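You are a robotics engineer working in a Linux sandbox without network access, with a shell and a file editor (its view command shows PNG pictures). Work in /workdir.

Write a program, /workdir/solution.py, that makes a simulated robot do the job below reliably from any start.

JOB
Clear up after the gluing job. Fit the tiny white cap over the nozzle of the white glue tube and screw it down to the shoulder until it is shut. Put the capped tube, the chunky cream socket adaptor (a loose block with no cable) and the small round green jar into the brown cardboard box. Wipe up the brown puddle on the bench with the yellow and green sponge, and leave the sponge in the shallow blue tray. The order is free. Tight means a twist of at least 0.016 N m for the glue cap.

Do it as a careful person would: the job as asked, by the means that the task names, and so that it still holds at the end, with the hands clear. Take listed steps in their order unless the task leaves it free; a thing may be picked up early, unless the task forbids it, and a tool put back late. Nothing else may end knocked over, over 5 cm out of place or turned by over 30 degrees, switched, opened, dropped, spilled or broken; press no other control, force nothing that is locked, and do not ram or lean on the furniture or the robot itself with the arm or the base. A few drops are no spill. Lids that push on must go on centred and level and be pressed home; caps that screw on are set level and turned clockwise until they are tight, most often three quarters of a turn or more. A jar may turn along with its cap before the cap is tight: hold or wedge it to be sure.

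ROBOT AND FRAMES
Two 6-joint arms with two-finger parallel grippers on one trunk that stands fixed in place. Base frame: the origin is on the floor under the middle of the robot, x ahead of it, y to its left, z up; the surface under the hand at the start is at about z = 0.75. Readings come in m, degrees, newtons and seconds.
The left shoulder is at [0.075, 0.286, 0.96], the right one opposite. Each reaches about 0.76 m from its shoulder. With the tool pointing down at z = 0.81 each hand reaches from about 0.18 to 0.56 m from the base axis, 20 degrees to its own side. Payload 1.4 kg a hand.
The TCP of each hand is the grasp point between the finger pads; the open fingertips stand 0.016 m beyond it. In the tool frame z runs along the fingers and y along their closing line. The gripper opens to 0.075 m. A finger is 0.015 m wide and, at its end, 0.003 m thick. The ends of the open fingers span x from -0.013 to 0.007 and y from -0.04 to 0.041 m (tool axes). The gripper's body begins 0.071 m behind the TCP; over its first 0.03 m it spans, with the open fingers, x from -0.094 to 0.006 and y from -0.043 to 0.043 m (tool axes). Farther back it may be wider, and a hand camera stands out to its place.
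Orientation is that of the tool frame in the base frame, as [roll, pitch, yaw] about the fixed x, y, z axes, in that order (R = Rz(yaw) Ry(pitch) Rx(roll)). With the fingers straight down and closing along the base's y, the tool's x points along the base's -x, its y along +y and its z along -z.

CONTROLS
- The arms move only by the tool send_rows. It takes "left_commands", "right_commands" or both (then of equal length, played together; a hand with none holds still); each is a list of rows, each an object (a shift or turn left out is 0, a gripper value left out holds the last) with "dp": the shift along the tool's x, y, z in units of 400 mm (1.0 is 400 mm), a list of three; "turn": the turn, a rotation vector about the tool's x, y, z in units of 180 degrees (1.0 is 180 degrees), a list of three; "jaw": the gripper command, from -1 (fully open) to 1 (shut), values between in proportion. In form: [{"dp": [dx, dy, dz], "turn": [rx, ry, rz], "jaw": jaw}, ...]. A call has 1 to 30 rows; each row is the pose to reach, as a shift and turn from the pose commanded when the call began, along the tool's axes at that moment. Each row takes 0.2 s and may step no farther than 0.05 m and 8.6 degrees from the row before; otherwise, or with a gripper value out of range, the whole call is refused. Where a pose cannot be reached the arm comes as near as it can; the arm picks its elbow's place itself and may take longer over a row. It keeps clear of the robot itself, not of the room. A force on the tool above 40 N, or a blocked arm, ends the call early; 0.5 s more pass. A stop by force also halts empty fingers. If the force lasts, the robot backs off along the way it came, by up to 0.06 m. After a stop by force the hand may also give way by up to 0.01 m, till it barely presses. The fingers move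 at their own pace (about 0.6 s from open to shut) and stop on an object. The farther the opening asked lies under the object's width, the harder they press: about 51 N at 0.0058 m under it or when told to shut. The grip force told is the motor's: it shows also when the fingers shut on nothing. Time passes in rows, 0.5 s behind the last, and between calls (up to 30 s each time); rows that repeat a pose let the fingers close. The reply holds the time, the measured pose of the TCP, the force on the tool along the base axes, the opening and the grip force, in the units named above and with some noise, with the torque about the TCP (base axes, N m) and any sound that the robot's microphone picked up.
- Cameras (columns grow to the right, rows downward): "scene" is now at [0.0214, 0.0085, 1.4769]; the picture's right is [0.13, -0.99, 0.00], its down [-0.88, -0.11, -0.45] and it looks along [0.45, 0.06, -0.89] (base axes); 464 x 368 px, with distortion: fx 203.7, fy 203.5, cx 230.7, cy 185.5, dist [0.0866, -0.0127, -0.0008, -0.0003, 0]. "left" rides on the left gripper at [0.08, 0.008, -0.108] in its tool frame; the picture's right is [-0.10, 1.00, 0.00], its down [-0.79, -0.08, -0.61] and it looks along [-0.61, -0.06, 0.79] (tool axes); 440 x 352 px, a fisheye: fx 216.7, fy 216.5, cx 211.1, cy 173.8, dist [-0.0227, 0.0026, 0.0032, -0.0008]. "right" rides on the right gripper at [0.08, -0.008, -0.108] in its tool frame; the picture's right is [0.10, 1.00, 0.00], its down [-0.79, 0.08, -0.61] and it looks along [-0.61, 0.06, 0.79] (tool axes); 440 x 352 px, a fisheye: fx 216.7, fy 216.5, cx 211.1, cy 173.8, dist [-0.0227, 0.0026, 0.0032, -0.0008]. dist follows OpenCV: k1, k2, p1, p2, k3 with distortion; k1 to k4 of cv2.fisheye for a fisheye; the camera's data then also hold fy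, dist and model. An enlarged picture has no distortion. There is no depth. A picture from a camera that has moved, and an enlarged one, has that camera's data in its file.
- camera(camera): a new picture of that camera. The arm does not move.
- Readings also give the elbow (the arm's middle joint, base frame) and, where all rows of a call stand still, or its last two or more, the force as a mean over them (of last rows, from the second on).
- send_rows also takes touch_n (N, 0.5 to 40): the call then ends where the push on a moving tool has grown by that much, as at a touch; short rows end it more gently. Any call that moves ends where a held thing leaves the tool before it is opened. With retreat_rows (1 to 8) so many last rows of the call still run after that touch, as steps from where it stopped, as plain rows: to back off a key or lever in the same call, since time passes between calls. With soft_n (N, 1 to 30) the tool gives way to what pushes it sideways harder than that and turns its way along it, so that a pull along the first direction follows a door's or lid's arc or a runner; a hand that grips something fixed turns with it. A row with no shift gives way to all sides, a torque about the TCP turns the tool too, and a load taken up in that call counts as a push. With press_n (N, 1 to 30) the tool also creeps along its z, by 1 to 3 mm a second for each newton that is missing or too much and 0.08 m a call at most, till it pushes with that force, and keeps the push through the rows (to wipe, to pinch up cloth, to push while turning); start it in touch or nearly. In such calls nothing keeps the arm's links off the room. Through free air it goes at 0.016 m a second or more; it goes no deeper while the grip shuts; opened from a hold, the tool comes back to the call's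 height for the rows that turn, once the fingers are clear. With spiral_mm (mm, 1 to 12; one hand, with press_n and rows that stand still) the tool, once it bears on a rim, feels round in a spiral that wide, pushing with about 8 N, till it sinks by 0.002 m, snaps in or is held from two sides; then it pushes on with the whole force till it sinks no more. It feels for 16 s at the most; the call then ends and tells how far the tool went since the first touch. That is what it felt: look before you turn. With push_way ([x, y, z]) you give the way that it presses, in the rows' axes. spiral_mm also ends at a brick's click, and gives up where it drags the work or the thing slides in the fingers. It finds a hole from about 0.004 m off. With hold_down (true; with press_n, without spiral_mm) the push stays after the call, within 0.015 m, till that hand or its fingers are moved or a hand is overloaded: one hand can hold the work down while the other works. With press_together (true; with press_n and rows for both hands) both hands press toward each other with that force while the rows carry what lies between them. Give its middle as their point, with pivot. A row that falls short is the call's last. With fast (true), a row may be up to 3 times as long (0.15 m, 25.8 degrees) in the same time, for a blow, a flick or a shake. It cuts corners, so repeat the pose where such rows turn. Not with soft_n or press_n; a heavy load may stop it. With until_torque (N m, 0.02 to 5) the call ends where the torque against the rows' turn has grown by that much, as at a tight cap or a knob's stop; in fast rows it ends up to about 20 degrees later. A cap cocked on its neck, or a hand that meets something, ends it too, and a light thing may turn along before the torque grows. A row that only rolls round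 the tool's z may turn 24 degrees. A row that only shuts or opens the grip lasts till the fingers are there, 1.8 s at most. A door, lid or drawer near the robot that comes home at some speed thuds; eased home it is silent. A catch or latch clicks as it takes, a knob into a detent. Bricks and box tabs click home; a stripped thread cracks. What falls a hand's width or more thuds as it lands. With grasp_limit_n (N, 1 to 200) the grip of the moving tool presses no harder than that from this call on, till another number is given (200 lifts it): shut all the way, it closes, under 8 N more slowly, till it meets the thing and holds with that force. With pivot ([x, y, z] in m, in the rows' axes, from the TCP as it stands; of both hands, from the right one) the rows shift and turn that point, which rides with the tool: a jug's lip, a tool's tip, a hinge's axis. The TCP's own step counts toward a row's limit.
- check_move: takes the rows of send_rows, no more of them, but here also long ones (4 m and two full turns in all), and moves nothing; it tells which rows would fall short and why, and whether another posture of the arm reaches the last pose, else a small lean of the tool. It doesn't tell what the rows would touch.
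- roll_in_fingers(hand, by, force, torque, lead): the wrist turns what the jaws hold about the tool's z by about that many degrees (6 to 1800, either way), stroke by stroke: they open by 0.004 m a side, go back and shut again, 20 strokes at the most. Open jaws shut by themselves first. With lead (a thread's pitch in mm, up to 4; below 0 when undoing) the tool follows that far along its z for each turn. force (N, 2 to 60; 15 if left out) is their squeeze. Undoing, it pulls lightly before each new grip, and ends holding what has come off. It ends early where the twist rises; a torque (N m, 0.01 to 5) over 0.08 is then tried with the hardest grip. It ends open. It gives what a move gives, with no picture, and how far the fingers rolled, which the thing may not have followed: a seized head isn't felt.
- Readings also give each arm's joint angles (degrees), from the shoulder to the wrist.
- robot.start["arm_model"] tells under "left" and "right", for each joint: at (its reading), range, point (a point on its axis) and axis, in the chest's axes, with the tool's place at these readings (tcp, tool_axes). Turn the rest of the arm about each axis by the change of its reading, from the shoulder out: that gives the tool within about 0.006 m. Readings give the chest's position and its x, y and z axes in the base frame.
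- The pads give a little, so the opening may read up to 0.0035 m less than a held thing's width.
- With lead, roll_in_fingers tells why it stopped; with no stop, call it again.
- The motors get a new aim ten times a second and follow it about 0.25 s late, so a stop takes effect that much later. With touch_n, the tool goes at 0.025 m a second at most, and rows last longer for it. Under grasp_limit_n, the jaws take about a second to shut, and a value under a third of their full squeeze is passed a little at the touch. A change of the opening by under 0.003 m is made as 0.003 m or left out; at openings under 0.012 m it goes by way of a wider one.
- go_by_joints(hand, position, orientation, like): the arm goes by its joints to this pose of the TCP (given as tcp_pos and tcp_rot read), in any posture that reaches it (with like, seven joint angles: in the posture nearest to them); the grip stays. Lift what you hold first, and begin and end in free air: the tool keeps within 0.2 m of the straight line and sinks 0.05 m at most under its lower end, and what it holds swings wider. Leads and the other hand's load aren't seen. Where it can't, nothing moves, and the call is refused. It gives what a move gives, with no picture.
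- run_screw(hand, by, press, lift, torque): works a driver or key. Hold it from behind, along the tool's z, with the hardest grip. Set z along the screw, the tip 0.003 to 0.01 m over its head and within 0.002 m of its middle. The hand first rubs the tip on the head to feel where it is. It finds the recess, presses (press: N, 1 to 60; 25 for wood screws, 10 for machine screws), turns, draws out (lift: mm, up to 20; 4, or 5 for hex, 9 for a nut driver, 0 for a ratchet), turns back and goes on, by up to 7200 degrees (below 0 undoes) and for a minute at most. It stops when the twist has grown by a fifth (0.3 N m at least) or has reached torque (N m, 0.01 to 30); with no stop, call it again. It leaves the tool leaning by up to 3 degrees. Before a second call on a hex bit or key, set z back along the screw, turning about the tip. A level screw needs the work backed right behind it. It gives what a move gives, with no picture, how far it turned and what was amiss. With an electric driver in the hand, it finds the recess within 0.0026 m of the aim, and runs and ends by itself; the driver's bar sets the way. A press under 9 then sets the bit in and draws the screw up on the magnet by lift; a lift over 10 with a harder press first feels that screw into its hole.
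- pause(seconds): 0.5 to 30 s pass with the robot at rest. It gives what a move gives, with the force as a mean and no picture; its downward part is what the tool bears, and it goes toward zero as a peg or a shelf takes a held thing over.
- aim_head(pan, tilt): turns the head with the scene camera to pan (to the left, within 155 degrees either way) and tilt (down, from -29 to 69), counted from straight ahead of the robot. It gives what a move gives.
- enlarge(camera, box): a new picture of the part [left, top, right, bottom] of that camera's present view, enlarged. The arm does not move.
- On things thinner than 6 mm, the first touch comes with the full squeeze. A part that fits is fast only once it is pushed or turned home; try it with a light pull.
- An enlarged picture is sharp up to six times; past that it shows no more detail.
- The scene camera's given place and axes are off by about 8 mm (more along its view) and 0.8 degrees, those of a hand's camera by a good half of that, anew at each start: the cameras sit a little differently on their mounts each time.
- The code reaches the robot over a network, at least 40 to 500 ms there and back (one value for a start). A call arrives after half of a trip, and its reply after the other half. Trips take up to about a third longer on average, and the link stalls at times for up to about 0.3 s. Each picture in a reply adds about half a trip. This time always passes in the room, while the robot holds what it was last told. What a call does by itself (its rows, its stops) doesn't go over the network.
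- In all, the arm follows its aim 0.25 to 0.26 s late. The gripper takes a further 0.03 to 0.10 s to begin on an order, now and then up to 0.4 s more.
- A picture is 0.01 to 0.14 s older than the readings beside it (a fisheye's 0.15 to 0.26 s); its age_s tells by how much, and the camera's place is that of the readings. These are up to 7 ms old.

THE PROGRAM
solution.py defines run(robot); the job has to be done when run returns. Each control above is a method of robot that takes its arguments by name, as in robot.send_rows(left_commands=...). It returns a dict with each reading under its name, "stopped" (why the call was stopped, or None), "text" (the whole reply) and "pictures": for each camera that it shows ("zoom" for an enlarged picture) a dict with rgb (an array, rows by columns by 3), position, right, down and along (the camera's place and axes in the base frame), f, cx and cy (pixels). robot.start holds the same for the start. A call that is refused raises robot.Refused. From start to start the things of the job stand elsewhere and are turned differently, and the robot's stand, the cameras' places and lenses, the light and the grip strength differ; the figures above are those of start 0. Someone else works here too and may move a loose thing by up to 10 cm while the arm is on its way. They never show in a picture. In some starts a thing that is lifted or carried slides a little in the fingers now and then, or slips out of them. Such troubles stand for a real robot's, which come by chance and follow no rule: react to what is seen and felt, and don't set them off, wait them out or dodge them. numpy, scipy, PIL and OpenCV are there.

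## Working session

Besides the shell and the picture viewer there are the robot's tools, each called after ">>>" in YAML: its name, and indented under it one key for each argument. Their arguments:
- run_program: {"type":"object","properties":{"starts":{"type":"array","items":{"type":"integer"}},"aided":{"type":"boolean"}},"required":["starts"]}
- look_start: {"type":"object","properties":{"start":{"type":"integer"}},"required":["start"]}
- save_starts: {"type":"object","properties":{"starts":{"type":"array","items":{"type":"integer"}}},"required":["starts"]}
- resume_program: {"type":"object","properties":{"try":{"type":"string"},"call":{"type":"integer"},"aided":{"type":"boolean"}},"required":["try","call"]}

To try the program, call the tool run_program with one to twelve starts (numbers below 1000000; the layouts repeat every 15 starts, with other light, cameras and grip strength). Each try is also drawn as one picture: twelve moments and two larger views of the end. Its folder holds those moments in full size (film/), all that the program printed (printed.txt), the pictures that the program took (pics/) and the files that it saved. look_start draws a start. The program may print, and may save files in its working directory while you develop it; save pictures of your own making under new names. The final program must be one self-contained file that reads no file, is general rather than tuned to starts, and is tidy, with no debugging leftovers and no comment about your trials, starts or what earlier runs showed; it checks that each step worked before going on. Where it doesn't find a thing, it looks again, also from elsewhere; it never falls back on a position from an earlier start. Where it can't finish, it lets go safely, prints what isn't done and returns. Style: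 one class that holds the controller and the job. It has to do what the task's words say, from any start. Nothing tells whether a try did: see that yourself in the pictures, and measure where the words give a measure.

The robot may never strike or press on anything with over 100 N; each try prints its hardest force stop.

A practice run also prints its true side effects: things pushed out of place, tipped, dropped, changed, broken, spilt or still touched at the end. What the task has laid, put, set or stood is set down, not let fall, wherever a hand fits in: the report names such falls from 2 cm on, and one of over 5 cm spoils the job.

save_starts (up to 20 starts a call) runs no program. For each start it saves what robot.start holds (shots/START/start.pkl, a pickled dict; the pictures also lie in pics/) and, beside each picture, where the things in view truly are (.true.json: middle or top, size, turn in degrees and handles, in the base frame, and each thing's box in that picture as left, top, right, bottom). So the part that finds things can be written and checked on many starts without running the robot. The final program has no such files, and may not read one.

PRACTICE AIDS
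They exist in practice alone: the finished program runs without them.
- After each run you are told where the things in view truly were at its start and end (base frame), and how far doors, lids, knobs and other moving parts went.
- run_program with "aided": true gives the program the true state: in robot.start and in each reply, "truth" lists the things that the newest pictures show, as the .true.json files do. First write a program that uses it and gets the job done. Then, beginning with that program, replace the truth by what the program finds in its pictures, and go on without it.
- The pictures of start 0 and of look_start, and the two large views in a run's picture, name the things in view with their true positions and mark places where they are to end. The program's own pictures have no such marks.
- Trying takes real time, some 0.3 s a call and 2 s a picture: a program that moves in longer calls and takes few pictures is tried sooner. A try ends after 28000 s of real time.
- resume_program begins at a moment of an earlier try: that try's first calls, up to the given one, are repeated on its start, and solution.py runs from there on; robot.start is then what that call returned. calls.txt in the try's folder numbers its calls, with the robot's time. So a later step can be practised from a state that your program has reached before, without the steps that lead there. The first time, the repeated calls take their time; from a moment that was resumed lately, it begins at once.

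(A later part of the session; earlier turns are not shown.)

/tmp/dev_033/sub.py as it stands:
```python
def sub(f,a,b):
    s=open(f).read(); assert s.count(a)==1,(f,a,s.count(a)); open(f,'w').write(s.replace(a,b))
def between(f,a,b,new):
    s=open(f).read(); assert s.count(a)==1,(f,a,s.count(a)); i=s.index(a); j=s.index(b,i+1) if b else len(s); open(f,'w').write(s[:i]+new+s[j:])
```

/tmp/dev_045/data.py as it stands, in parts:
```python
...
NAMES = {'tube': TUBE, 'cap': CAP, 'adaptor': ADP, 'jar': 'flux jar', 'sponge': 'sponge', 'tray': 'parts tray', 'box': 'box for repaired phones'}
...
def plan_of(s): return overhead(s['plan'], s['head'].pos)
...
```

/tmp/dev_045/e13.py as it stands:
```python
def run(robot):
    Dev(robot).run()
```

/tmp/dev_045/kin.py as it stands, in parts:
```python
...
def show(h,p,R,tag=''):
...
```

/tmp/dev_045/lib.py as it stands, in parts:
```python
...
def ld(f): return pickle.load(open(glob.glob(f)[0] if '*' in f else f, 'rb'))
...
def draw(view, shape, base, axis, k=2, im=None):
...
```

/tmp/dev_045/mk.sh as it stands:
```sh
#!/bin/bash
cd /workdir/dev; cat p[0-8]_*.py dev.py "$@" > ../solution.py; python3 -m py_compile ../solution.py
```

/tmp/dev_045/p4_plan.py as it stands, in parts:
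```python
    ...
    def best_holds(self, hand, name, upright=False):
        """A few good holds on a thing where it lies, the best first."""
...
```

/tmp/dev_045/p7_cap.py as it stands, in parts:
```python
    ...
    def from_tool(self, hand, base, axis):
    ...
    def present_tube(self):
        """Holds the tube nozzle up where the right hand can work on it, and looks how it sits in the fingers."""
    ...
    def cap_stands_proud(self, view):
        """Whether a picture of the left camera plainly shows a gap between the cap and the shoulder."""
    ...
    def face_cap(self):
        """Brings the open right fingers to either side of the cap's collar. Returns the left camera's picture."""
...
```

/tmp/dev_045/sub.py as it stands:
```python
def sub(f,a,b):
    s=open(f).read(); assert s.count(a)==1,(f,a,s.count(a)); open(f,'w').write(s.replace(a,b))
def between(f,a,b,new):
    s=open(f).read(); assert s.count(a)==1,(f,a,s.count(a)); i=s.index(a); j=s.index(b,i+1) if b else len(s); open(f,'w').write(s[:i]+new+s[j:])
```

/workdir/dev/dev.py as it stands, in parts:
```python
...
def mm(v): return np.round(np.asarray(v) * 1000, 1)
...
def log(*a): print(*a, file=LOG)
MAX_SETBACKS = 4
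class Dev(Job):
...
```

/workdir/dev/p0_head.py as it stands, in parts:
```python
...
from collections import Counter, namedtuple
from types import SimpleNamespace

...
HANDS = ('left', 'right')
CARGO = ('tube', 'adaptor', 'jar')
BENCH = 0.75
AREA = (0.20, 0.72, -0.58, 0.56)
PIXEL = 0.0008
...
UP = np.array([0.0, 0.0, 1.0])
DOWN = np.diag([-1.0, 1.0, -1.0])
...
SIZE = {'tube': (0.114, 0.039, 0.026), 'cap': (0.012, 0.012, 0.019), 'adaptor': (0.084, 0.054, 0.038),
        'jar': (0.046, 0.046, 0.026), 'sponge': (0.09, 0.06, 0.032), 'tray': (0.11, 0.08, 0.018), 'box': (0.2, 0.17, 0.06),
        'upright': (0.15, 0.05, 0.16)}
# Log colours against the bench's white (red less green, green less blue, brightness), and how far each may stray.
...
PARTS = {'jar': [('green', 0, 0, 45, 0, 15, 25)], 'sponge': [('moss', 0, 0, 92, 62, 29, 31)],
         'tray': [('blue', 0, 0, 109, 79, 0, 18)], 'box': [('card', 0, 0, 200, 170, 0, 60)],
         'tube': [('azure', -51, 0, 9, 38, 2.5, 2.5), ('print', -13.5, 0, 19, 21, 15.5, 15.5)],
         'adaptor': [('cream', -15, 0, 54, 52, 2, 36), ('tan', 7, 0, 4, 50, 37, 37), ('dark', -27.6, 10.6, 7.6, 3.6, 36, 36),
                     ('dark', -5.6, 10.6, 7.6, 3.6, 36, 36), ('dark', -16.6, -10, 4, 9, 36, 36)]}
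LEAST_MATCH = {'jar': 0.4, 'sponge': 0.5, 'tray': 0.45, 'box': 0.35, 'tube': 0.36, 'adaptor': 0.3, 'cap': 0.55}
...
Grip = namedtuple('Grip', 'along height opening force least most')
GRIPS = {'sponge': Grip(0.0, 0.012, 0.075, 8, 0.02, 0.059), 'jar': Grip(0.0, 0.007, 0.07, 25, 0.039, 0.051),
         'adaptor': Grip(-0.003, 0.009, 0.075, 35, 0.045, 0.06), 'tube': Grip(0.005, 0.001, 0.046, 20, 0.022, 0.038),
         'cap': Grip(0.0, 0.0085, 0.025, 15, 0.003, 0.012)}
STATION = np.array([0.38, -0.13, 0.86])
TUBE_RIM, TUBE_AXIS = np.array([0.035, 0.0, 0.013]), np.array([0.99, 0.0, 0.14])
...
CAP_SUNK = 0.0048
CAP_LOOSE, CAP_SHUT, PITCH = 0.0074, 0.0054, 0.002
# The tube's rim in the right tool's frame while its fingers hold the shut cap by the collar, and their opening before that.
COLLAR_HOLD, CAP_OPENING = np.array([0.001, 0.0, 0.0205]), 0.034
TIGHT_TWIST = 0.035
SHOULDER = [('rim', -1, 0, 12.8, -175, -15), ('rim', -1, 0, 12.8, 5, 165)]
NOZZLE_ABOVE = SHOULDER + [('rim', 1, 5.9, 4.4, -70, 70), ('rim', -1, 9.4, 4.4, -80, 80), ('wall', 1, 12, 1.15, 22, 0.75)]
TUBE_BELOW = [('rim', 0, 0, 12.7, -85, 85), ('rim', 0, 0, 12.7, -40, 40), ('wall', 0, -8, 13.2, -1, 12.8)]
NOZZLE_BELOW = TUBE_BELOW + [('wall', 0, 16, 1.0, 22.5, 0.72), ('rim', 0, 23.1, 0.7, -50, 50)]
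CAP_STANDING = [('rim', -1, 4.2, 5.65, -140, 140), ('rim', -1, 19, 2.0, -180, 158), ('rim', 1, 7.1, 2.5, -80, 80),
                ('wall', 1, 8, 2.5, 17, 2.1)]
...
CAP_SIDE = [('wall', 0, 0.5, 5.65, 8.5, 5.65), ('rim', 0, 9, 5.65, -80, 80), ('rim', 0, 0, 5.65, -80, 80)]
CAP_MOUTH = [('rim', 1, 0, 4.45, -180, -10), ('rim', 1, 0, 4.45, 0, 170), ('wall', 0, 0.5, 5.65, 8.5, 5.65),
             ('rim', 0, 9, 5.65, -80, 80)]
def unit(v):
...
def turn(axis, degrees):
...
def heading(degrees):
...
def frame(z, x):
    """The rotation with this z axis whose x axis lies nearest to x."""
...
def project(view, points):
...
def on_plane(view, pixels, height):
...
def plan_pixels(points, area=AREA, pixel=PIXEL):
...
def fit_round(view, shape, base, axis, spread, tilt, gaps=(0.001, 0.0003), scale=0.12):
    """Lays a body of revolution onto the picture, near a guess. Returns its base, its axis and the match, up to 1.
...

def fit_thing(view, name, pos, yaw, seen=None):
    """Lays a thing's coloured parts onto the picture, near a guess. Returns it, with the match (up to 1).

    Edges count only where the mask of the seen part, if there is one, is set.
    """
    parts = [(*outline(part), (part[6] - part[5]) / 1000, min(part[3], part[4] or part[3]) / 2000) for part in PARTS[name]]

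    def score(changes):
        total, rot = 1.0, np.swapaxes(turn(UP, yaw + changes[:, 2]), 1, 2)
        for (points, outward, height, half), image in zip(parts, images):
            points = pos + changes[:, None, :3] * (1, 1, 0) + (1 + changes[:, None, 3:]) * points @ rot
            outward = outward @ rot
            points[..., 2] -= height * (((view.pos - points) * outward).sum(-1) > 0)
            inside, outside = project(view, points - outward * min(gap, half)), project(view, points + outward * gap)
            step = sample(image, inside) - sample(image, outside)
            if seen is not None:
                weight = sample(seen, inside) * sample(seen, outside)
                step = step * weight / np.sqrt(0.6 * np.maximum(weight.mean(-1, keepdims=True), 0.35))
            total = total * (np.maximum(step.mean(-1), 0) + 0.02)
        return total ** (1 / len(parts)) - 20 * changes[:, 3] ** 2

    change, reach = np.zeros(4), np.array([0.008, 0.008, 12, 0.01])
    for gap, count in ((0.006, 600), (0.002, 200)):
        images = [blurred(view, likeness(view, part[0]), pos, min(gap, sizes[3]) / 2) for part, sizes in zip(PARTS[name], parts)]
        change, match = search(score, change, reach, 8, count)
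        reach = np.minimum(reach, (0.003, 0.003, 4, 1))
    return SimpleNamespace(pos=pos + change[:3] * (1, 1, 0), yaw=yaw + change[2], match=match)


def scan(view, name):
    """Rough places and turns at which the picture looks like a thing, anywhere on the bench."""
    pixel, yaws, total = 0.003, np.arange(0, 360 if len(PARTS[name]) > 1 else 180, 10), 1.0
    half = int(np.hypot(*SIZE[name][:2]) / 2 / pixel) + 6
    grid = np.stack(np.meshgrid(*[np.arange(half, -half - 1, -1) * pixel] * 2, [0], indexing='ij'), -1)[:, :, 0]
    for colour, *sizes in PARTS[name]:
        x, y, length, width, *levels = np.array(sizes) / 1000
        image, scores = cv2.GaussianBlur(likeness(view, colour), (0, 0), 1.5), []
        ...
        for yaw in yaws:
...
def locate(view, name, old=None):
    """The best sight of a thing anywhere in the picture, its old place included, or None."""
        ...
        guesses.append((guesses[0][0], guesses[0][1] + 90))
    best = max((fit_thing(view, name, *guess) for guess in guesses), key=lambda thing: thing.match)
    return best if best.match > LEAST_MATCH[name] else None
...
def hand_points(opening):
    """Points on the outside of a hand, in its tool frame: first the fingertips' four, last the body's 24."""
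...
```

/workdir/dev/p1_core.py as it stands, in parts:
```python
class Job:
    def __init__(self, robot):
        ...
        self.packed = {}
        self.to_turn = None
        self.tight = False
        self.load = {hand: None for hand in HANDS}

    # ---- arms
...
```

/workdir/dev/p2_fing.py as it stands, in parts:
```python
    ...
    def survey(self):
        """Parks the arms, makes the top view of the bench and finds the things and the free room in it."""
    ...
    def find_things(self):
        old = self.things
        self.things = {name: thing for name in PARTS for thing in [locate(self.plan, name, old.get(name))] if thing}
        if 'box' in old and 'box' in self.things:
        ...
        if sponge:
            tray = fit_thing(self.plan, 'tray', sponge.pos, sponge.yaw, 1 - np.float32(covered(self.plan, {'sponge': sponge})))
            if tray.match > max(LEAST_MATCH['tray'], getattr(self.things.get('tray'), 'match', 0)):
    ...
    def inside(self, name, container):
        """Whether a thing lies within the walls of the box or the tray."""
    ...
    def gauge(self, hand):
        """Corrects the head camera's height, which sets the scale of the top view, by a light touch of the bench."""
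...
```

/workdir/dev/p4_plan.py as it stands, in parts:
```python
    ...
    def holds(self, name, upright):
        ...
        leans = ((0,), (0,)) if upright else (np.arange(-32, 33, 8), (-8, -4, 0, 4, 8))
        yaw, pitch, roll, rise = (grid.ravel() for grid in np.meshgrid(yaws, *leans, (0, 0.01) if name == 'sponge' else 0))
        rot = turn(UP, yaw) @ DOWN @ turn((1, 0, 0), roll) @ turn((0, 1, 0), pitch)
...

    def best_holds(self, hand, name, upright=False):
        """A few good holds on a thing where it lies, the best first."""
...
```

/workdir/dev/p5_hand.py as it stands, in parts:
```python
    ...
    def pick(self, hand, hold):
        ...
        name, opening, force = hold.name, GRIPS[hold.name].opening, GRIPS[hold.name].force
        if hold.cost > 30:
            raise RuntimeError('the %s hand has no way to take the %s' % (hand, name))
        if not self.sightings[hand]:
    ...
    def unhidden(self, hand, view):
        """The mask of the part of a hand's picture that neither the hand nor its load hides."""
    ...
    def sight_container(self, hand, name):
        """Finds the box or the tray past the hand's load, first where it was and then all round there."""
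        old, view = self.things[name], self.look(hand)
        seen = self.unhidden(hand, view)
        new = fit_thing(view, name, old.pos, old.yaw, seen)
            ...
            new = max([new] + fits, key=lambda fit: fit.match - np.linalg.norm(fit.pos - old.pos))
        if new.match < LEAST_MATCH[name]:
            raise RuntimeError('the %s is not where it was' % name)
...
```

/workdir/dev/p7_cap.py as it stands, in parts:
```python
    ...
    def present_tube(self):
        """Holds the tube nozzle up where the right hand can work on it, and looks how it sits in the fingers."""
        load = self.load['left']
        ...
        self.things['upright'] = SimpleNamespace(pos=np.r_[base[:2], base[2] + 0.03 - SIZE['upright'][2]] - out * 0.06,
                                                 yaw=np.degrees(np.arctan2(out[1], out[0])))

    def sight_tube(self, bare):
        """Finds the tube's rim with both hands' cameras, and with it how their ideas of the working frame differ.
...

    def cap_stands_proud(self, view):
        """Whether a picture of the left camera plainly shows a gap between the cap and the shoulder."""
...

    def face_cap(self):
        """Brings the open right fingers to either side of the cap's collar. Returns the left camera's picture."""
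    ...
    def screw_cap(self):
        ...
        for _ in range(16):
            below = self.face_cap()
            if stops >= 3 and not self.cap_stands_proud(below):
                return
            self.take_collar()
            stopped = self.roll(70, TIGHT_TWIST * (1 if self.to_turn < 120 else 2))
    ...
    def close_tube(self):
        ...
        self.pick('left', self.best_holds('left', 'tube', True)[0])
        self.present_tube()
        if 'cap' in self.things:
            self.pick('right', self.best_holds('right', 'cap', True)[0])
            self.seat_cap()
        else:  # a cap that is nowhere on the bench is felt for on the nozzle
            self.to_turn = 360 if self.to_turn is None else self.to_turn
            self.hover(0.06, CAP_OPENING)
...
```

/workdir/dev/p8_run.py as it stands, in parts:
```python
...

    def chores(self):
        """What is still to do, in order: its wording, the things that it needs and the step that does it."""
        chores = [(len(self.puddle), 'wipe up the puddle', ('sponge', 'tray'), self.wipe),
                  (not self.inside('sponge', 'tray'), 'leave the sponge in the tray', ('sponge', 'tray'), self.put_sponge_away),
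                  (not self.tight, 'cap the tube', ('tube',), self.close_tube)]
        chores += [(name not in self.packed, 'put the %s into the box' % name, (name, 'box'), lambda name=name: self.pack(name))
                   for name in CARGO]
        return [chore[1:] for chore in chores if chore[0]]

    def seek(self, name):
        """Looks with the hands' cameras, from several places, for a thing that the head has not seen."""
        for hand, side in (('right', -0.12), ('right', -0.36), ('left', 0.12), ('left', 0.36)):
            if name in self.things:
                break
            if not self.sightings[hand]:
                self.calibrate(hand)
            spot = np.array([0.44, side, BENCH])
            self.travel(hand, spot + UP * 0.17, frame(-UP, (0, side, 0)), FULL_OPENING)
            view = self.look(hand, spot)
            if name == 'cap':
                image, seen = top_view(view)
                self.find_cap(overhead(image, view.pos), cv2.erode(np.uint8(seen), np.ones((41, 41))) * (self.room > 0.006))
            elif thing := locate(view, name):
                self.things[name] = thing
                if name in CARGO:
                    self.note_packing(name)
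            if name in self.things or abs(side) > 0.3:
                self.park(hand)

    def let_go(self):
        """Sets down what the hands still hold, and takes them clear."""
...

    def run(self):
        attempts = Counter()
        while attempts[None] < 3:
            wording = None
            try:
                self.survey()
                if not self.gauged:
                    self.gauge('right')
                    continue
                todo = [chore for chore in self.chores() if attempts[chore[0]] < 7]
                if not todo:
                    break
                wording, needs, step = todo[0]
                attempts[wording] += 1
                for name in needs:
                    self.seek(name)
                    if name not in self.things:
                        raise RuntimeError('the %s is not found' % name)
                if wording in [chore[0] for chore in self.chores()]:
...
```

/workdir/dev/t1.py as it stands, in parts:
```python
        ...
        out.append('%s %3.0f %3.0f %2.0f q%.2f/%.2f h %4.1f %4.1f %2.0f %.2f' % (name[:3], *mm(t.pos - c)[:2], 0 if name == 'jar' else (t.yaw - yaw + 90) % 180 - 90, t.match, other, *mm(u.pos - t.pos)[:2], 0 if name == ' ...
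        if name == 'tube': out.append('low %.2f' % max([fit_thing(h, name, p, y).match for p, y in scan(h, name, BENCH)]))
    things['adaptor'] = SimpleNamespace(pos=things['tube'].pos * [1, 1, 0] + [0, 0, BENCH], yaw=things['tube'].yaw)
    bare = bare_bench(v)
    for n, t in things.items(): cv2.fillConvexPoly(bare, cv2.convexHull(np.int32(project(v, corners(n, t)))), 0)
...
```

```bash
cd /workdir/dev; cat > ed.py <<'E'
from sub import *
sub('p5_hand.py', '''        """Finds the box or the tray past the hand's load, first where it was and then all round there."""''', '''        """Finds the box or the tray past the hand's load, where it was or round about there."""''')
between('p5_hand.py', "        seen = self.unhidden(hand, view)", "        if new.match < LEAST_MATCH[name]:", """        seen, steps = self.unhidden(hand, view), np.linspace(-0.08, 0.08, 5)
        fits = [fit_thing(view, name, old.pos + (x, y, 0), old.yaw, seen) for x in steps for y in steps]
        new = max(fits, key=lambda fit: fit.match - np.linalg.norm(fit.pos - old.pos))
""")
E
python3 ed.py; time python3 t15.py | awk '{print}' | cut -c1-100 | grep -n "start11\|tray"; for f in $(grep -l "left the tool" ../runs/0[234]*/log.txt); do echo $f; grep -n "^PICK\|^#.*left the tool" $f | grep -B1 "left the tool" | cut -c1-150; done
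```

```text
1:041_start31 tray [1.2 0.7 0. ] -0.0 q0.87 -> [ 0.7 -0.4] -1.2 q0.69
2:041_start32 tray [7.6 0.2 0. ] 0.2 q0.88 -> [ 7.1 -0.6] 0.9 q0.73
3:041_start33 tray [-0.6  1.3  0. ] -0.2 q0.83 -> [-0.7  1.4] -0.0 q0.87
7:041_start34 tray [-0.2  0.2  0. ] -0.7 q0.84 -> [-0.5  0.4] -0.2 q0.72
8:041_start37 tray [-0.1  1.3  0. ] -0.1 q0.86 -> [0.1 1.3] -0.5 q0.70
12:041_start42 tray [-4.2 -1.4  0. ] 0.6 q0.78 -> [-4.2 -1.4] 0.6 q0.64
13:046_start11 tray [0.6 1.  0. ] -0.3 q0.83 -> [0.3 0.9] 0.1 q0.70
14:046_start11 box [-2.2 -0.4  0. ] 0.1 q0.82 -> [-2.2 -0.3] 0.1 q0.89
15:046_start11 box [-10.5 -18.8   0. ] -0.4 q0.75 -> [-0.4 -2.1] -0.3 q0.79
16:046_start11 box [ -8.1 -12.9   0. ] 0.1 q0.73 -> [ 9.8 17.7] 0.6 q0.86
17:046_start11 box [ -9.1 -15.7   0. ] -0.3 q0.71 -> [17.3 28.4] 0.1 q0.85
18:046_start11 box [-6.8 -9.2  0. ] -0.3 q0.64 -> [28.7 48.4] -0.1 q0.87
19:046_start11 box [0.4 4.7 0. ] -0.1 q0.79 -> [0.5 4.8] 0.2 q0.86
20:046_start31 tray [0.8 0.8 0. ] 0.1 q0.88 -> [0.7 1.5] 1.1 q0.72
24:046_start32 tray [ 1.8 -0.1  0. ] 0.3 q0.89 -> [ 1.7 -0.3] 0.2 q0.73
28:046_start42 tray [-0.2  1.4  0. ] -0.2 q0.87 -> [-0.9  1.4] 0.7 q0.71
../runs/028_start0/log.txt
6:PICK left tube cost 0.0 z [ 0.  0. -1.] x [-1.  0.  0.]
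24:#83 149s send l 3 at [396.2 -25.9 793.1] F [4.5, -6.0, 0.0] w 0.0158 0.0 stopped in row 3 (left hand): the held thing left the tool; the commanded 
../runs/032_start0/log.txt
290:PICK left adaptor cost 1.4 z [ 0.53  0.   -0.85] x [-0.85  0.   -0.53]
308:#267 391s send l 22 at [493.3 -61.9 850.9] F [4.1, -1.3, 0.4] w 0.0419 0.0 stopped in row 5 (left hand): the held thing left the tool; the command
../runs/032_start1/log.txt
47:PICK right tube cost 0.5 z [ 0.  0. -1.] x [-1.  0.  0.]
71:#56 105s send r 3 at [ 513.  -119.6  835.8] F [-2.6, -1.0, -1.2] w 0.0233 0.0 stopped in row 3 (right hand): the held thing left the tool; the comm
../runs/033_start7/log.txt
291:PICK left adaptor cost 1.6 z [ 0.53  0.   -0.85] x [-0.85  0.   -0.53]
304:#251 363s send l 18 at [486.  -55.1 861.6] F [-10.9, 7.1, -1.4] w 0.0422 0.0 stopped in row 5 (left hand): the held thing left the tool; the comma
../runs/034_start13/log.txt
419:PICK left tube cost 0.0 z [ 0.  0. -1.] x [-1.  0.  0.]
628:#535 696s send r 11 at [ 378.  -142.5  890.9] F [1.2, -0.4, 1.6] w 0.0 43.5 stopped in row 4 (right hand): the held thing left the tool; the comma
../runs/035_start10/log.txt
571:PICK left jar cost -0.2 z [ 0.07  0.12 -0.99] x [-0.5  -0.86 -0.14]
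585:#508 736s send l 19 at [506.1  56.2 865.4] F [5.7, -2.2, 0.6] w 0.0053 0.0 stopped in row 4 (left hand): the held thing left the tool; the command
../runs/039_start11/log.txt
78:#216 340s send r 11 at [ 331.  -183.5  918.8] F [0.5, 0.8, -0.3] L [ 334.5 -167.9  847.3] [0.3, -0.3, -0.1] w 0.0 41.4 stopped in row 3 (right hand
../runs/041_start31/log.txt
48:PICK right tube cost 0.4 z [ 0.  0. -1.] x [-1.  0.  0.]
62:#64 112s send r 23 at [436.7 -85.7 834.3] F [-0.3, -0.5, -0.1] w 0.019 0.1 stopped in row 11 (right hand): the held thing left the tool; the comman
--
147:PICK left tube cost 0.0 z [ 0.  0. -1.] x [-1.  0.  0.]
159:#165 316s send l 3 at [360.6 -45.5 794.7] F [0.1, -2.3, 0.6] w 0.0153 0.1 stopped in row 3 (left hand): the held thing left the tool; the commande
189:PICK left tube cost 0.0 z [ 0.  0. -1.] x [-1.  0.  0.]
227:#233 442s send r 3 at [ 386.7 -155.2  903.7] F [-0.8, -0.5, 0.5] L [ 377.4 -145.7  848.3] [0.4, 0.1, -0.2] w 0.0 45.8 stopped in row 3 (right hand
../runs/041_start32/log.txt
97:PICK right cap cost 0.0 z [ 0.  0. -1.] x [-0.5   0.87  0.  ]
191:#184 280s send r 3 at [ 384.5 -203.9  902.6] F [0.4, -0.1, 0.9] L [ 378.2 -188.8  857.1] [-0.7, 2.1, -1.1] w 0.0339 0.1 stopped in row 2 (left han
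../runs/041_start34/log.txt
77:PICK left tube cost 0.0 z [ 0.  0. -1.] x [-1.  0.  0.]
96:#98 209s send l 22 at [398.3 -43.5 861. ] F [0.9, -2.2, 1.2] w 0.0099 0.0 stopped in row 5 (left hand): the held thing left the tool; the commanded
real	0m40.065s
user	0m34.070s
sys	0m6.129s
```

```bash
cd /workdir/dev; cat > t16.py <<'E'
from data import *
CAPPED = [('wall', 0, 0.5, 5.65, 8.5, 5.65), ('rim', 0, 9, 5.65, -80, 80), ('wall', 0, 12.5, 2.5, 22, 2.1), ('rim', 0, 23.8, 2.0, -90, 90)]
BARE = [('wall', 0, 16, 1.0, 22.5, 0.72), ('wall', 0, 11.5, 1.2, 16, 1.0), ('rim', 0, 23.1, 0.7, -50, 50)]
def test(f):
    d = ld(f); v = d['view']; base, axis, q = d['out']
    spread = frame(axis, v.rot[:, 0]).T * [[0.0007], [0.00001], [0.001]]
    a = fit_round(v, CAPPED, base + axis * 0.0064, axis, spread, 2, (0.0006, 0.0003)); b = fit_round(v, BARE, base, axis, spread * 0.5, 2, (0.0005, 0.0003))
    return v, a, b
ims = []
for d in sorted(glob.glob('/workdir/runs/04[016]*')):
    bare = sorted(glob.glob(d + '/f*_NOZZLE_BELOW.pkl'))[:1]; cap = sorted(glob.glob(d + '/f*_TUBE_BELOW.pkl'))
    out = []
    for f in bare + cap[-1:] + cap[-4:-3] + cap[-8:-7]:
        v, a, b = test(f); out.append('%s cap %.2f bare %.2f |' % (f.split('/')[-1][:6], a[2], b[2]))
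        if '046' in d and f in bare + cap[-1:]: ims.append(draw(v, CAPPED, a[0], a[1], 1))
    print(d[14:], *out)
show(ims, 4, 0.8)
E
python3 t16.py
```

```text
040_start11 f208_T cap 0.53 bare 0.65 | f187_T cap 0.63 bare 0.70 | f153_T cap 0.71 bare 0.73 |
041_start31 f374_T cap 0.27 bare 0.81 | f349_T cap 0.27 bare 0.80 | f296_T cap 0.28 bare 0.48 |
041_start32 f099_N cap 0.01 bare 0.70 | f179_T cap 0.79 bare 0.74 | f147_T cap 0.41 bare 0.83 |
041_start33 f096_N cap 0.01 bare 0.35 | f212_T cap 0.62 bare 0.62 | f188_T cap 0.60 bare 0.57 | f150_T cap 0.59 bare 0.46 |
041_start34
041_start37 f098_N cap -0.03 bare 0.42 | f216_T cap 0.48 bare 0.62 | f186_T cap 0.52 bare 0.62 | f151_T cap 0.41 bare 0.56 |
041_start42
046_start11 f114_N cap 0.28 bare 0.76 | f231_T cap 0.52 bare 0.61 | f209_T cap 0.49 bare 0.62 | f174_T cap 0.54 bare 0.58 |
046_start31 f113_N cap 0.15 bare 0.61 | f232_T cap 0.47 bare 0.46 | f207_T cap 0.53 bare 0.55 | f169_T cap 0.63 bare 0.64 |
046_start32 f118_N cap 0.02 bare 0.54 | f227_T cap 0.57 bare 0.52 | f205_T cap 0.51 bare 0.53 | f169_T cap 0.44 bare 0.69 |
046_start42 f113_N cap 0.25 bare 0.38 | f218_T cap 0.51 bare 0.53 | f193_T cap 0.57 bare 0.63 | f164_T cap 0.55 bare 0.73 |
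```

View /tmp/a.png

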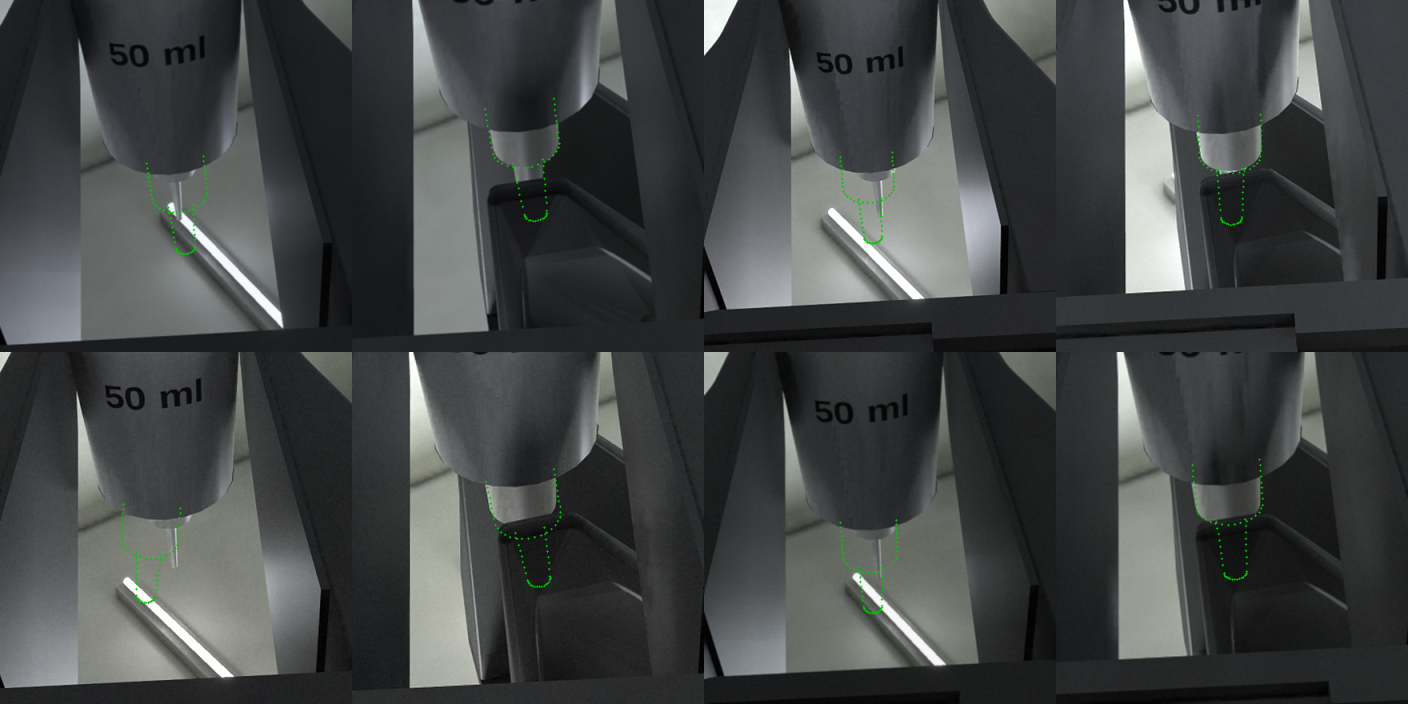

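```bash
cd /workdir/dev; cat > t17.py <<'E'
from data import *
PARTS['tail'] = [('azure', 0, 0, 9, 38, 2.5, 2.5)]; SIZE['tail'] = (0.009, 0.038, 0.005)
TUBE_FLANKS = [('wall', 0, 15, 18, 50, 15.3), ('wall', 0, 50, 15.3, 85, 12.8), ('rim', 0, 86, 12.6, -70, 70)]
def fit_blank(view, pos, yaw):
    tail = fit_thing(view, 'tail', pos, yaw)
    fits = [fit_round(view, TUBE_FLANKS, tail.pos + UP * 0.0025, unit(heading(tail.yaw + half) + UP * 0.13), (0.001, 0.001, 0), 6, (0.003, 0.0012), 0.08) for half in (0, 180)]
    base, axis, match = max(fits, key=lambda fit: fit[2])
    return SimpleNamespace(pos=base + axis * 0.0515 * (1, 1, 0) - UP * 0.0025, yaw=np.degrees(np.arctan2(axis[1], axis[0])), match=np.sqrt(max(match, 0) * tail.match), dbg=(base, axis, round(tail.match, 2), [round(f[2], 2) for f in fits]))
ims = []
for f in ['041_start42/k076', '041_start31/k076', '041_start34/k107', '041_start32/k197', '046_start11/k093', '046_start11/k250', '046_start11/k289', '046_start32/k026']:
    s = ld('/workdir/runs/' + f + '_survey.pkl'); plan = plan_of(s)
    fits = [fit_blank(plan, *g) for g in scan(plan, 'tail')]
    print(f, s['truth'][NAMES['tube']]['centre'], s['truth'][NAMES['tube']].get('yaw'), [(mm(t.pos[:2]), round(t.yaw), round(t.match, 2), round(t.dbg[1][2], 2), t.dbg[2:]) for t in fits])
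    t = max(fits, key=lambda t: t.match); im = draw(plan, TUBE_FLANKS, *t.dbg[:2], 1); c = np.int32(plan_pixels(t.pos)); im = np.pad(im, ((120, 120), (120, 120), (0, 0))); ims.append(im[c[1]:c[1] + 240, c[0]:c[0] + 240])
show(ims, 4, 1.5)
E
python3 t17.py
```

```text
041_start42/k076 [0.375, -0.04, 0.758] 60.0 [(array([383.7, -44.7]), -111, np.float64(0.87), np.float64(-0.19), (0.94, [0.44, 0.8])), (array([536.4,  21.7]), 168, np.float64(0.61), np.float64(0.45), (0.51, [0.63, 0.75])), (array([ 662. , -280.3]), 173, np.float64(0.44), np.float64(0.52), (0.32, [0.25, 0.61]))]
041_start31/k076 [0.432, -0.063, 0.758] 89.0 [(array([419.8, -73.8]), -87, np.float64(0.88), np.float64(0.03), (0.93, [0.14, 0.82])), (array([ 662.7, -188.5]), -168, np.float64(0.34), np.float64(-0.28), (0.4, [0.19, 0.29])), (array([ 663.3, -351.5]), -160, np.float64(0.31), np.float64(0.28), (0.15, [0.57, 0.63]))]
041_start34/k107 [0.493, -0.055, 0.757] -178.0 [(array([474. , -49.9]), -178, np.float64(0.85), np.float64(-0.05), (0.82, [0.67, 0.89])), (array([566.2,  22.3]), 165, np.float64(0.63), np.float64(0.47), (0.51, [0.68, 0.78])), (array([603.9,  23.6]), 164, np.float64(0.62), np.float64(0.01), (0.44, [0.52, 0.87]))]
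041_start32/k197 [0.457, -0.254, 0.766] -39.0 [(array([ 452.8, -257.6]), -39, np.float64(0.85), np.float64(0.26), (0.74, [0.25, 0.98])), (array([ 532.5, -337.1]), -15, np.float64(0.62), np.float64(0.01), (0.6, [0.64, 0.28])), (array([559.3,  58.7]), 166, np.float64(0.59), np.float64(-0.02), (0.52, [0.67, 0.68]))]
046_start11/k093 [0.367, -0.044, 0.758] 90.0 [(array([363.2, -44. ]), -84, np.float64(0.86), np.float64(-0.01), (0.94, [0.57, 0.78])), (array([519.1,  74.3]), 173, np.float64(0.62), np.float64(0.46), (0.52, [0.72, 0.75])), (array([ 455. , -366.3]), -29, np.float64(0.68), np.float64(-0.08), (0.56, [0.47, 0.81]))]
046_start11/k250 [0.35, 0.205, 0.761] 148.0 [(array([348.8, 210.8]), -31, np.float64(0.87), np.float64(0.09), (0.82, [0.49, 0.93])), (array([519.2,  74. ]), 173, np.float64(0.63), np.float64(0.46), (0.52, [0.73, 0.76])), (array([ 454.4, -365.3]), -26, np.float64(0.68), np.float64(-0.08), (0.56, [0.53, 0.83]))]
046_start11/k289 [0.35, 0.201, 0.761] 149.0 [(array([519.2,  74. ]), 173, np.float64(0.63), np.float64(0.46), (0.52, [0.68, 0.76])), (array([ 454. , -365.1]), -26, np.float64(0.68), np.float64(-0.07), (0.55, [0.51, 0.84])), (array([ 437.9, -397.2]), -27, np.float64(0.56), np.float64(-0.09), (0.52, [0.27, 0.6]))]
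046_start32/k026 [0.5, -0.058, 0.796] 89.0 [(array([507.2, -67.5]), -112, np.float64(0.76), np.float64(0.22), (0.92, [0.48, 0.64])), (array([574.3,  60.8]), 165, np.float64(0.59), np.float64(-0.03), (0.5, [0.63, 0.7])), (array([678.8,  18.8]), -94, np.float64(0.48), np.float64(0.5), (0.37, [0.43, 0.62]))]
```

View /tmp/a.png

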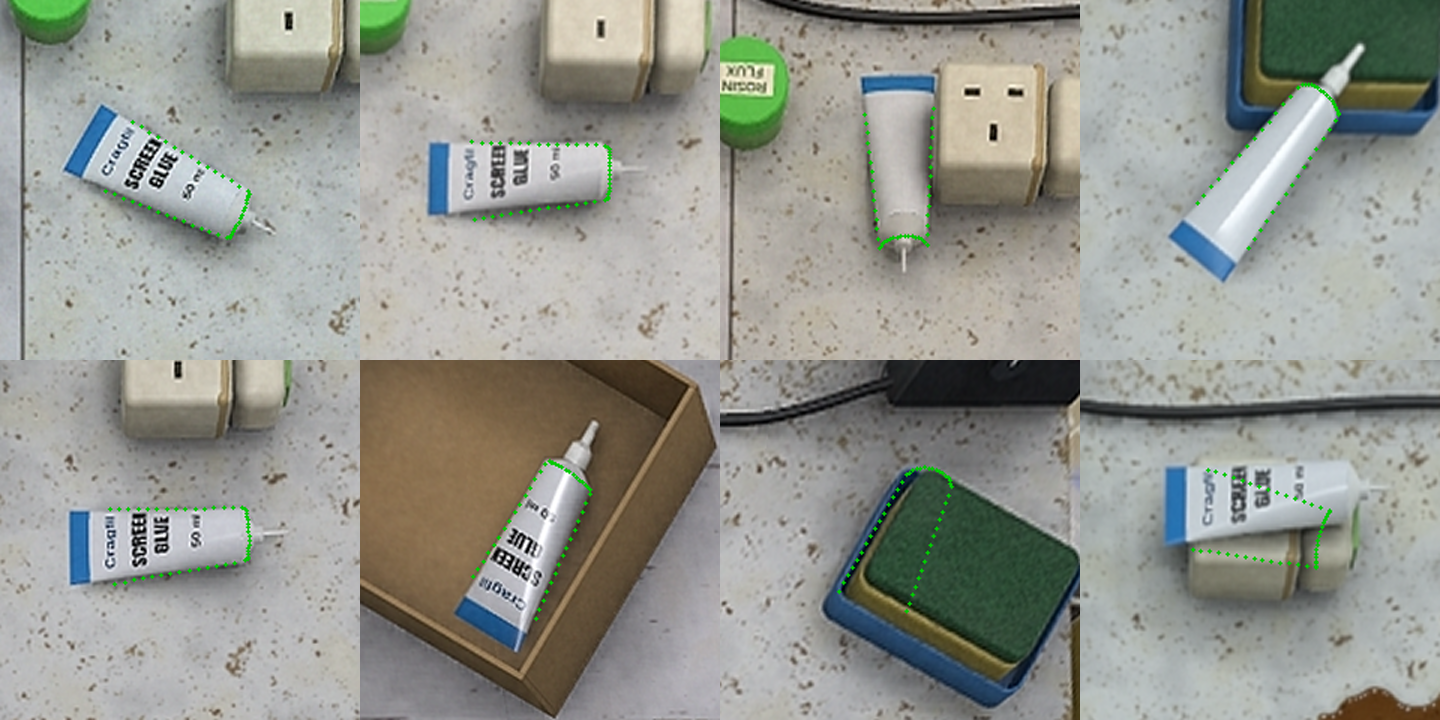

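```bash
cd /workdir/dev; cat > ed.py <<'E'
from sub import *
sub('p0_head.py', "        'upright': (0.15, 0.05, 0.16)}", "        'tail': (0.009, 0.038, 0.005), 'upright': (0.15, 0.05, 0.16)}")
sub('p0_head.py', "         'tube': [('azure', -51, 0, 9, 38, 2.5, 2.5), ('print', -13.5, 0, 19, 21, 15.5, 15.5)],\n", "         'tube': [('azure', -51, 0, 9, 38, 2.5, 2.5), ('print', -13.5, 0, 19, 21, 15.5, 15.5)],\n         'tail': [('azure', 0, 0, 9, 38, 2.5, 2.5)],\n")
sub('p0_head.py', "CARGO = ('tube', 'adaptor', 'jar')\n", "CARGO = ('tube', 'adaptor', 'jar')\nTHINGS = CARGO + ('box', 'sponge', 'tray')\n")
sub('p0_head.py', "Grip(0.005, 0.001, 0.046, 20, 0.022, 0.038)", "Grip(0.005, 0.001, 0.047, 20, 0.022, 0.04)")
sub('p0_head.py', "CAP_STANDING = [", "TUBE_FLANKS = [('wall', 0, 15, 18, 50, 15.3), ('wall', 0, 50, 15.3, 85, 12.8), ('rim', 0, 86, 12.6, -70, 70)]\nCAP_STANDING = [")
sub('p0_head.py', "CAP_MOUTH = [", "CAP_WHOLE = CAP_SIDE[:2] + [('wall', 0, 12.5, 2.5, 22, 2.1), ('rim', 0, 23.8, 2.0, -90, 90)]\nCAP_MOUTH = [")
sub('p0_head.py', "def fit_thing(view, name, pos, yaw, seen=None):", "def fit_parts(view, name, pos, yaw, seen=None):")
sub('p0_head.py', "def scan(view, name):", '''def fit_thing(view, name, pos, yaw):
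    """Lays a thing onto the picture by its parts; a tube whose print does not show, by its tail and its flanks."""
    thing = fit_parts(view, name, pos, yaw)
    if name != 'tube' or thing.match > 0.55:
        return thing
    tail = fit_parts(view, 'tail', pos - heading(yaw) * 0.051, yaw)
    base, axis, match = fit_round(view, TUBE_FLANKS, tail.pos + UP * 0.0025, unit(heading(tail.yaw) + UP * 0.13),
                                  (0.001, 0.001, 0), 6, (0.003, 0.0012), 0.08)
    along = (on_plane(view, project(view, base + axis * 0.086), pos[2] + 0.013) - base) @ turn(UP, yaw)
    yaw, match = yaw + np.degrees(np.arctan2(along[1], along[0])), min(match, tail.match) - 0.3
    return thing if thing.match > match else SimpleNamespace(pos=tail.pos + heading(yaw) * 0.051, yaw=yaw, match=match)


def scan(view, name):''')
sub('p0_head.py', "    best = max((fit_thing(", """    if name == 'tube':
        guesses += [(pos + heading(yaw + half) * 0.051, yaw + half) for pos, yaw in scan(view, 'tail') for half in (0, 180)]
    best = max((fit_thing(""")
sub('p2_fing.py', "for name in PARTS for thing in", "for name in THINGS for thing in")
sub('p2_fing.py', "tray = fit_thing(self.plan, 'tray'", "tray = fit_parts(self.plan, 'tray'")
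sub('p5_hand.py', "fits = [fit_thing(view, name, old.pos + (x, y, 0)", "fits = [fit_parts(view, name, old.pos + (x, y, 0)")
between('p4_plan.py', "        yaw, pitch, roll, rise = (", "    def best_holds(", '''        shifts = {'sponge': [0 * UP, 0.01 * UP], 'tube': [0 * UP, (-0.03, 0, 0), (0.02, 0, 0)]}.get(name, [0 * UP])
        shifts = np.array(shifts[:1] if upright else shifts)
        yaw, pitch, roll, shift = (grid.ravel() for grid in np.meshgrid(yaws, *leans, range(len(shifts))))
        rot = turn(UP, yaw) @ DOWN @ turn((1, 0, 0), roll) @ turn((0, 1, 0), pitch)
        lowest = (hand_points(SIZE[name][1])[:4] @ np.swapaxes(rot, 1, 2))[..., 2].min(-1)
        pos = (GRIPS[name].along, 0, 0) + shifts[shift] + UP * (GRIPS[name].height - lowest)[:, None]
        return pos, rot, (pitch / 20) ** 2 + (roll / 7) ** 2 + 2.5 * (shift > 0)

''')
sub('p5_hand.py', "        if hold.cost > 30:\n            raise RuntimeError('the %s hand has no way", "        if hold.cost > self.daring:\n            raise RuntimeError('the %s hand has no way")
sub('p1_core.py', "        self.tight = False\n", "        self.tight = False\n        self.daring = 0\n")
between('p7_cap.py', "    def cap_stands_proud(self, view):", "    def face_cap(self):", '''    def sight_cap(self, view, shape):
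        """How far the cap's mouth is from the tube's rim in a picture of the left camera, and how plainly it shows."""
        base, axis = self.from_tool('left', *self.nozzle)
        spread = frame(axis, view.rot[:, 0]).T * [[0.0007], [0.00001], [0.002]]
        mouth, _, match = fit_round(view, shape, base + axis * CAP_LOOSE, axis, spread, 0.5, (0.0006, 0.0002))
        return (mouth - base) @ axis, match

''')
sub('p7_cap.py', """            below = self.face_cap()
            if stops >= 3 and not self.cap_stands_proud(below):
                return
""", """            height, match = self.sight_cap(self.face_cap(), CAP_SIDE)
            proud = match > 0.6 and -0.0004 < height - CAP_LOOSE < 0.002
            if stops >= 3 and not proud:
                return
""")
sub('p7_cap.py', "                                                 yaw=np.degrees(np.arctan2(out[1], out[0])))\n", "                                                 yaw=np.degrees(np.arctan2(out[1], out[0])))\n        return view\n")
sub('p7_cap.py', 'and looks how it sits in the fingers."""', 'and returns a picture of it in the fingers."""')
sub('p7_cap.py', "        self.present_tube()\n", "        view = self.present_tube()\n")
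sub('p7_cap.py', """        else:  # a cap that is nowhere on the bench is felt for on the nozzle
""", """        elif self.sight_cap(view, CAP_WHOLE)[1] < 0.4:
            self.to_turn = None
            raise RuntimeError('the cap is neither on the bench nor on the nozzle')
        else:
""")
sub('p7_cap.py', """        self.to_turn = None
        raise RuntimeError('the cap is not on the nozzle')""", """        raise RuntimeError("the fingers do not find the cap's collar")""")
sub('p0_head.py', "CAP_LOOSE, CAP_SHUT, PITCH = 0.0074, 0.0054, 0.002", "CAP_LOOSE, PITCH = 0.0074, 0.002")
sub('p0_head.py', "STATION = ", "Chore = namedtuple('Chore', 'wording needs step after')\nSTATION = ")
between('p8_run.py', "    def chores(self):", "    def seek(self, name):", '''    def chores(self):
        """What is still to do, in order, with the things that each needs and the chore that it has to wait for."""
        wiping, capping, packing = 'wipe up the puddle', 'cap the tube', 'put the %s into the box'
        on_top = 'tube' in self.things and self.things['tube'].pos[2] > BENCH + 0.02
        waits = {'tube': capping, 'adaptor': packing % 'tube' if on_top else None}
        chores = [Chore(wiping, ('sponge', 'tray'), self.wipe, None)] if len(self.puddle) else []
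        if not self.inside('sponge', 'tray'):
            chores.append(Chore('leave the sponge in the tray', ('sponge', 'tray'), self.put_sponge_away, wiping))
        if not self.tight:
            chores.append(Chore(capping, ('tube',), self.close_tube, None))
        return chores + [Chore(packing % name, (name, 'box'), partial(self.pack, name), waits.get(name))
                         for name in CARGO if name not in self.packed]

    def next_chore(self):
        """The first chore that is neither waiting nor given up; one that keeps failing lets the others go first."""
        todo = {chore.wording: chore for chore in self.chores() if self.attempts[chore.wording] < MOST_ATTEMPTS}
        ready = [chore for chore in todo.values() if chore.after not in todo]
        return min(ready, key=lambda chore: self.failures[chore.wording] // 2, default=None)

    def attempt(self, chore):
        self.attempts[chore.wording] += 1
        self.daring = 11 if self.failures[chore.wording] < 2 else 30
        for name in chore.needs:
            self.seek(name)
            if name not in self.things:
                raise RuntimeError('the %s is not found' % name)
        if chore.wording in [other.wording for other in self.chores()]:
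            chore.step()

''')
between('p8_run.py', "    def run(self):", None, '''    def run(self):
        while self.failures[None] < 4:
            chore = None
            try:
                self.survey()
                if not self.gauged:
                    self.gauge('right')
                elif chore := self.next_chore():
                    self.attempt(chore)
                else:
                    break
            except (RuntimeError, self.robot.Refused) as trouble:
                print('Setback:', trouble)
                self.failures[chore and chore.wording] += 1
                self.let_go()
        for chore in self.chores():
            print('Not done:', chore.wording)
''')
sub('p1_core.py', "        self.daring = 0\n", "        self.attempts, self.failures = Counter(), Counter()\n        self.daring = 0\n")
sub('p0_head.py', "from types import", "from functools import partial\nfrom types import")
sub('p0_head.py', "TIGHT_TWIST = 0.035\n", "TIGHT_TWIST = 0.035\nMOST_ATTEMPTS = 8\n")
E
python3 ed.py; cat > t17.py <<'E'
from data import *
import re, time
for f in ['041_start34/k107', '041_start32/k197', '046_start11/k289', '046_start32/k026', '046_start42/k313']:
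    s = ld(glob.glob('/workdir/runs/' + f + '_survey.pkl')[0]); plan = plan_of(s); t0 = time.time(); t = locate(plan, 'tube')
    print(f, s['truth'][NAMES['tube']]['centre'], s['truth'][NAMES['tube']].get('yaw'), t and (mm(t.pos), round(t.yaw), round(t.match, 2)), '%.1fs' % (time.time() - t0))
keep = dict(PARTS); fp = fit_parts
def fit_parts(view, name, *a):
    t = fp(view, name, *a)
    if name == 'tube' and blind: t.match = 0
    return t
for d in sorted(glob.glob('/workdir/runs/046*')):
    L = open(d + '/log.txt').read().split('\n'); last = 0
    for line in L:
        m = re.match(r'#(\d+)', line)
        if m: last = int(m.group(1))
        if line.startswith('  sight tube'):
            s = ld(d + '/k%03d_*.pkl' % (last + 2)); old = s['things']['tube']
            blind = False; a = fit_thing(s['view'], 'tube', old.pos, old.yaw); blind = True; b = fit_thing(s['view'], 'tube', old.pos, old.yaw)
            print(d[14:], last, s['hand'], old.pos[2], mm((b.pos - a.pos) @ turn(UP, a.yaw))[:2], '%.1f q%.2f %.2f' % (b.yaw - a.yaw, a.match, b.match))
E
python3 t17.py
```

```text
041_start34/k107 [0.493, -0.055, 0.757] -178.0 (array([473.6, -48.9, 750. ]), 181, 0.52) 2.4s
041_start32/k197 [0.457, -0.254, 0.766] -39.0 (array([ 453.9, -257.7,  750. ]), 322, 0.44) 2.3s
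046_start11/k289 [0.35, 0.201, 0.761] 149.0 None 2.3s
046_start32/k026 [0.5, -0.058, 0.796] 89.0 (array([524.8, -73.9, 750. ]), 270, 0.8) 2.2s
046_start42/k313 [0.32, 0.149, 0.761] 159.0 (array([325.2, 152.4, 750. ]), 339, 0.64) 2.1s
046_start11 69 right 0.7879999999999999 [0. 0.] 0.0 q0.50 0.50
046_start11 72 right 0.7879999999999999 [0. 0.] 0.0 q0.47 0.47
046_start11 101 left 0.75 [0. 0.] 0.0 q0.82 0.82
046_start11 104 left 0.75 [0. 0.] 0.0 q0.82 0.82
046_start31 68 right 0.7879999999999999 [0. 0.] 0.0 q0.80 0.80
046_start31 71 right 0.7879999999999999 [0. 0.] 0.0 q0.78 0.78
046_start31 99 left 0.75 [0. 0.] 0.0 q0.66 0.66
046_start31 102 left 0.75 [0. 0.] 0.0 q0.63 0.63
046_start32 70 right 0.788 [0. 0.] 0.0 q0.62 0.62
046_start32 73 right 0.788 [0. 0.] 0.0 q0.60 0.60
046_start32 104 left 0.75 [0. 0.] 0.0 q0.77 0.77
046_start32 107 left 0.75 [0. 0.] 0.0 q0.75 0.75
046_start42 69 right 0.7879999999999999 [0. 0.] 0.0 q0.49 0.49
046_start42 72 right 0.7879999999999999 [0. 0.] 0.0 q0.44 0.44
046_start42 100 left 0.75 [0. 0.] 0.0 q0.77 0.77
046_start42 103 left 0.75 [0. 0.] 0.0 q0.81 0.81
```

```bash
cd /workdir/dev; sed -i "s/thing.match > 0.55:/thing.match > 0.42:/" p0_head.py; sed -i 's/^for d in sorted(glob.glob(.\/workdir\/runs\/046\*.)):/import lib; lib.fit_parts = fit_parts\n&/; s/^for f in \[.041_start34.*/for f in []:/' t17.py; python3 t17.py
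```

```text
046_start11 69 right 0.7879999999999999 [ 0.8 -0.4] -0.7 q0.50 0.33
046_start11 72 right 0.7879999999999999 [1.2 0.7] 0.9 q0.47 0.16
046_start11 101 left 0.75 [0.7 1. ] 0.8 q0.82 0.60
046_start11 104 left 0.75 [0.8 1.7] 1.9 q0.82 0.54
046_start31 68 right 0.7879999999999999 [ 0.6 -1.7] -1.5 q0.80 0.57
046_start31 71 right 0.7879999999999999 [ 0.5 -0.8] -0.6 q0.78 0.53
046_start31 99 left 0.75 [ 0.2 -0.4] -0.2 q0.66 0.36
046_start31 102 left 0.75 [ 0.3 -0.2] 0.0 q0.63 0.28
046_start32 70 right 0.788 [ 0.3 -1.3] -1.2 q0.62 0.45
046_start32 73 right 0.788 [ 0.3 -0.8] -0.9 q0.60 0.52
046_start32 104 left 0.75 [ 0.4 -0.1] -0.4 q0.77 0.54
046_start32 107 left 0.75 [ 0.4 -0.5] -0.4 q0.75 0.47
046_start42 69 right 0.7879999999999999 [ 0.9 -1. ] -1.2 q0.49 0.29
046_start42 72 right 0.7879999999999999 [1.8 0.8] 0.9 q0.44 0.11
046_start42 100 left 0.75 [ 0.7 -0.8] -0.9 q0.77 0.55
046_start42 103 left 0.75 [ 0.8 -0.9] -0.9 q0.81 0.57
```

```bash
cd /workdir/dev; sed -i 's/^MAX_SETBACKS = 4/MAX_SETBACKS = 6/' dev.py; python3 - <<'E'
from sub import *
between('dev.py', "        base, axis = self.from_tool('left', *self.nozzle)\n        spread = frame(axis, view.rot[:, 0]).T * [[0.0007]", "    def seek(", """        h, match = self.sight_cap(view, CAP_SIDE)
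        log(' |H %s q%.2f' % (mm(h) if match > 0.6 else None, match)); return view
    def present_tube(self):
        view = super().present_tube(); log('  WHOLE q%.2f' % self.sight_cap(view, CAP_WHOLE)[1]); return view
""")
E
./mk.sh e13.py
```

```text
(no output)
```

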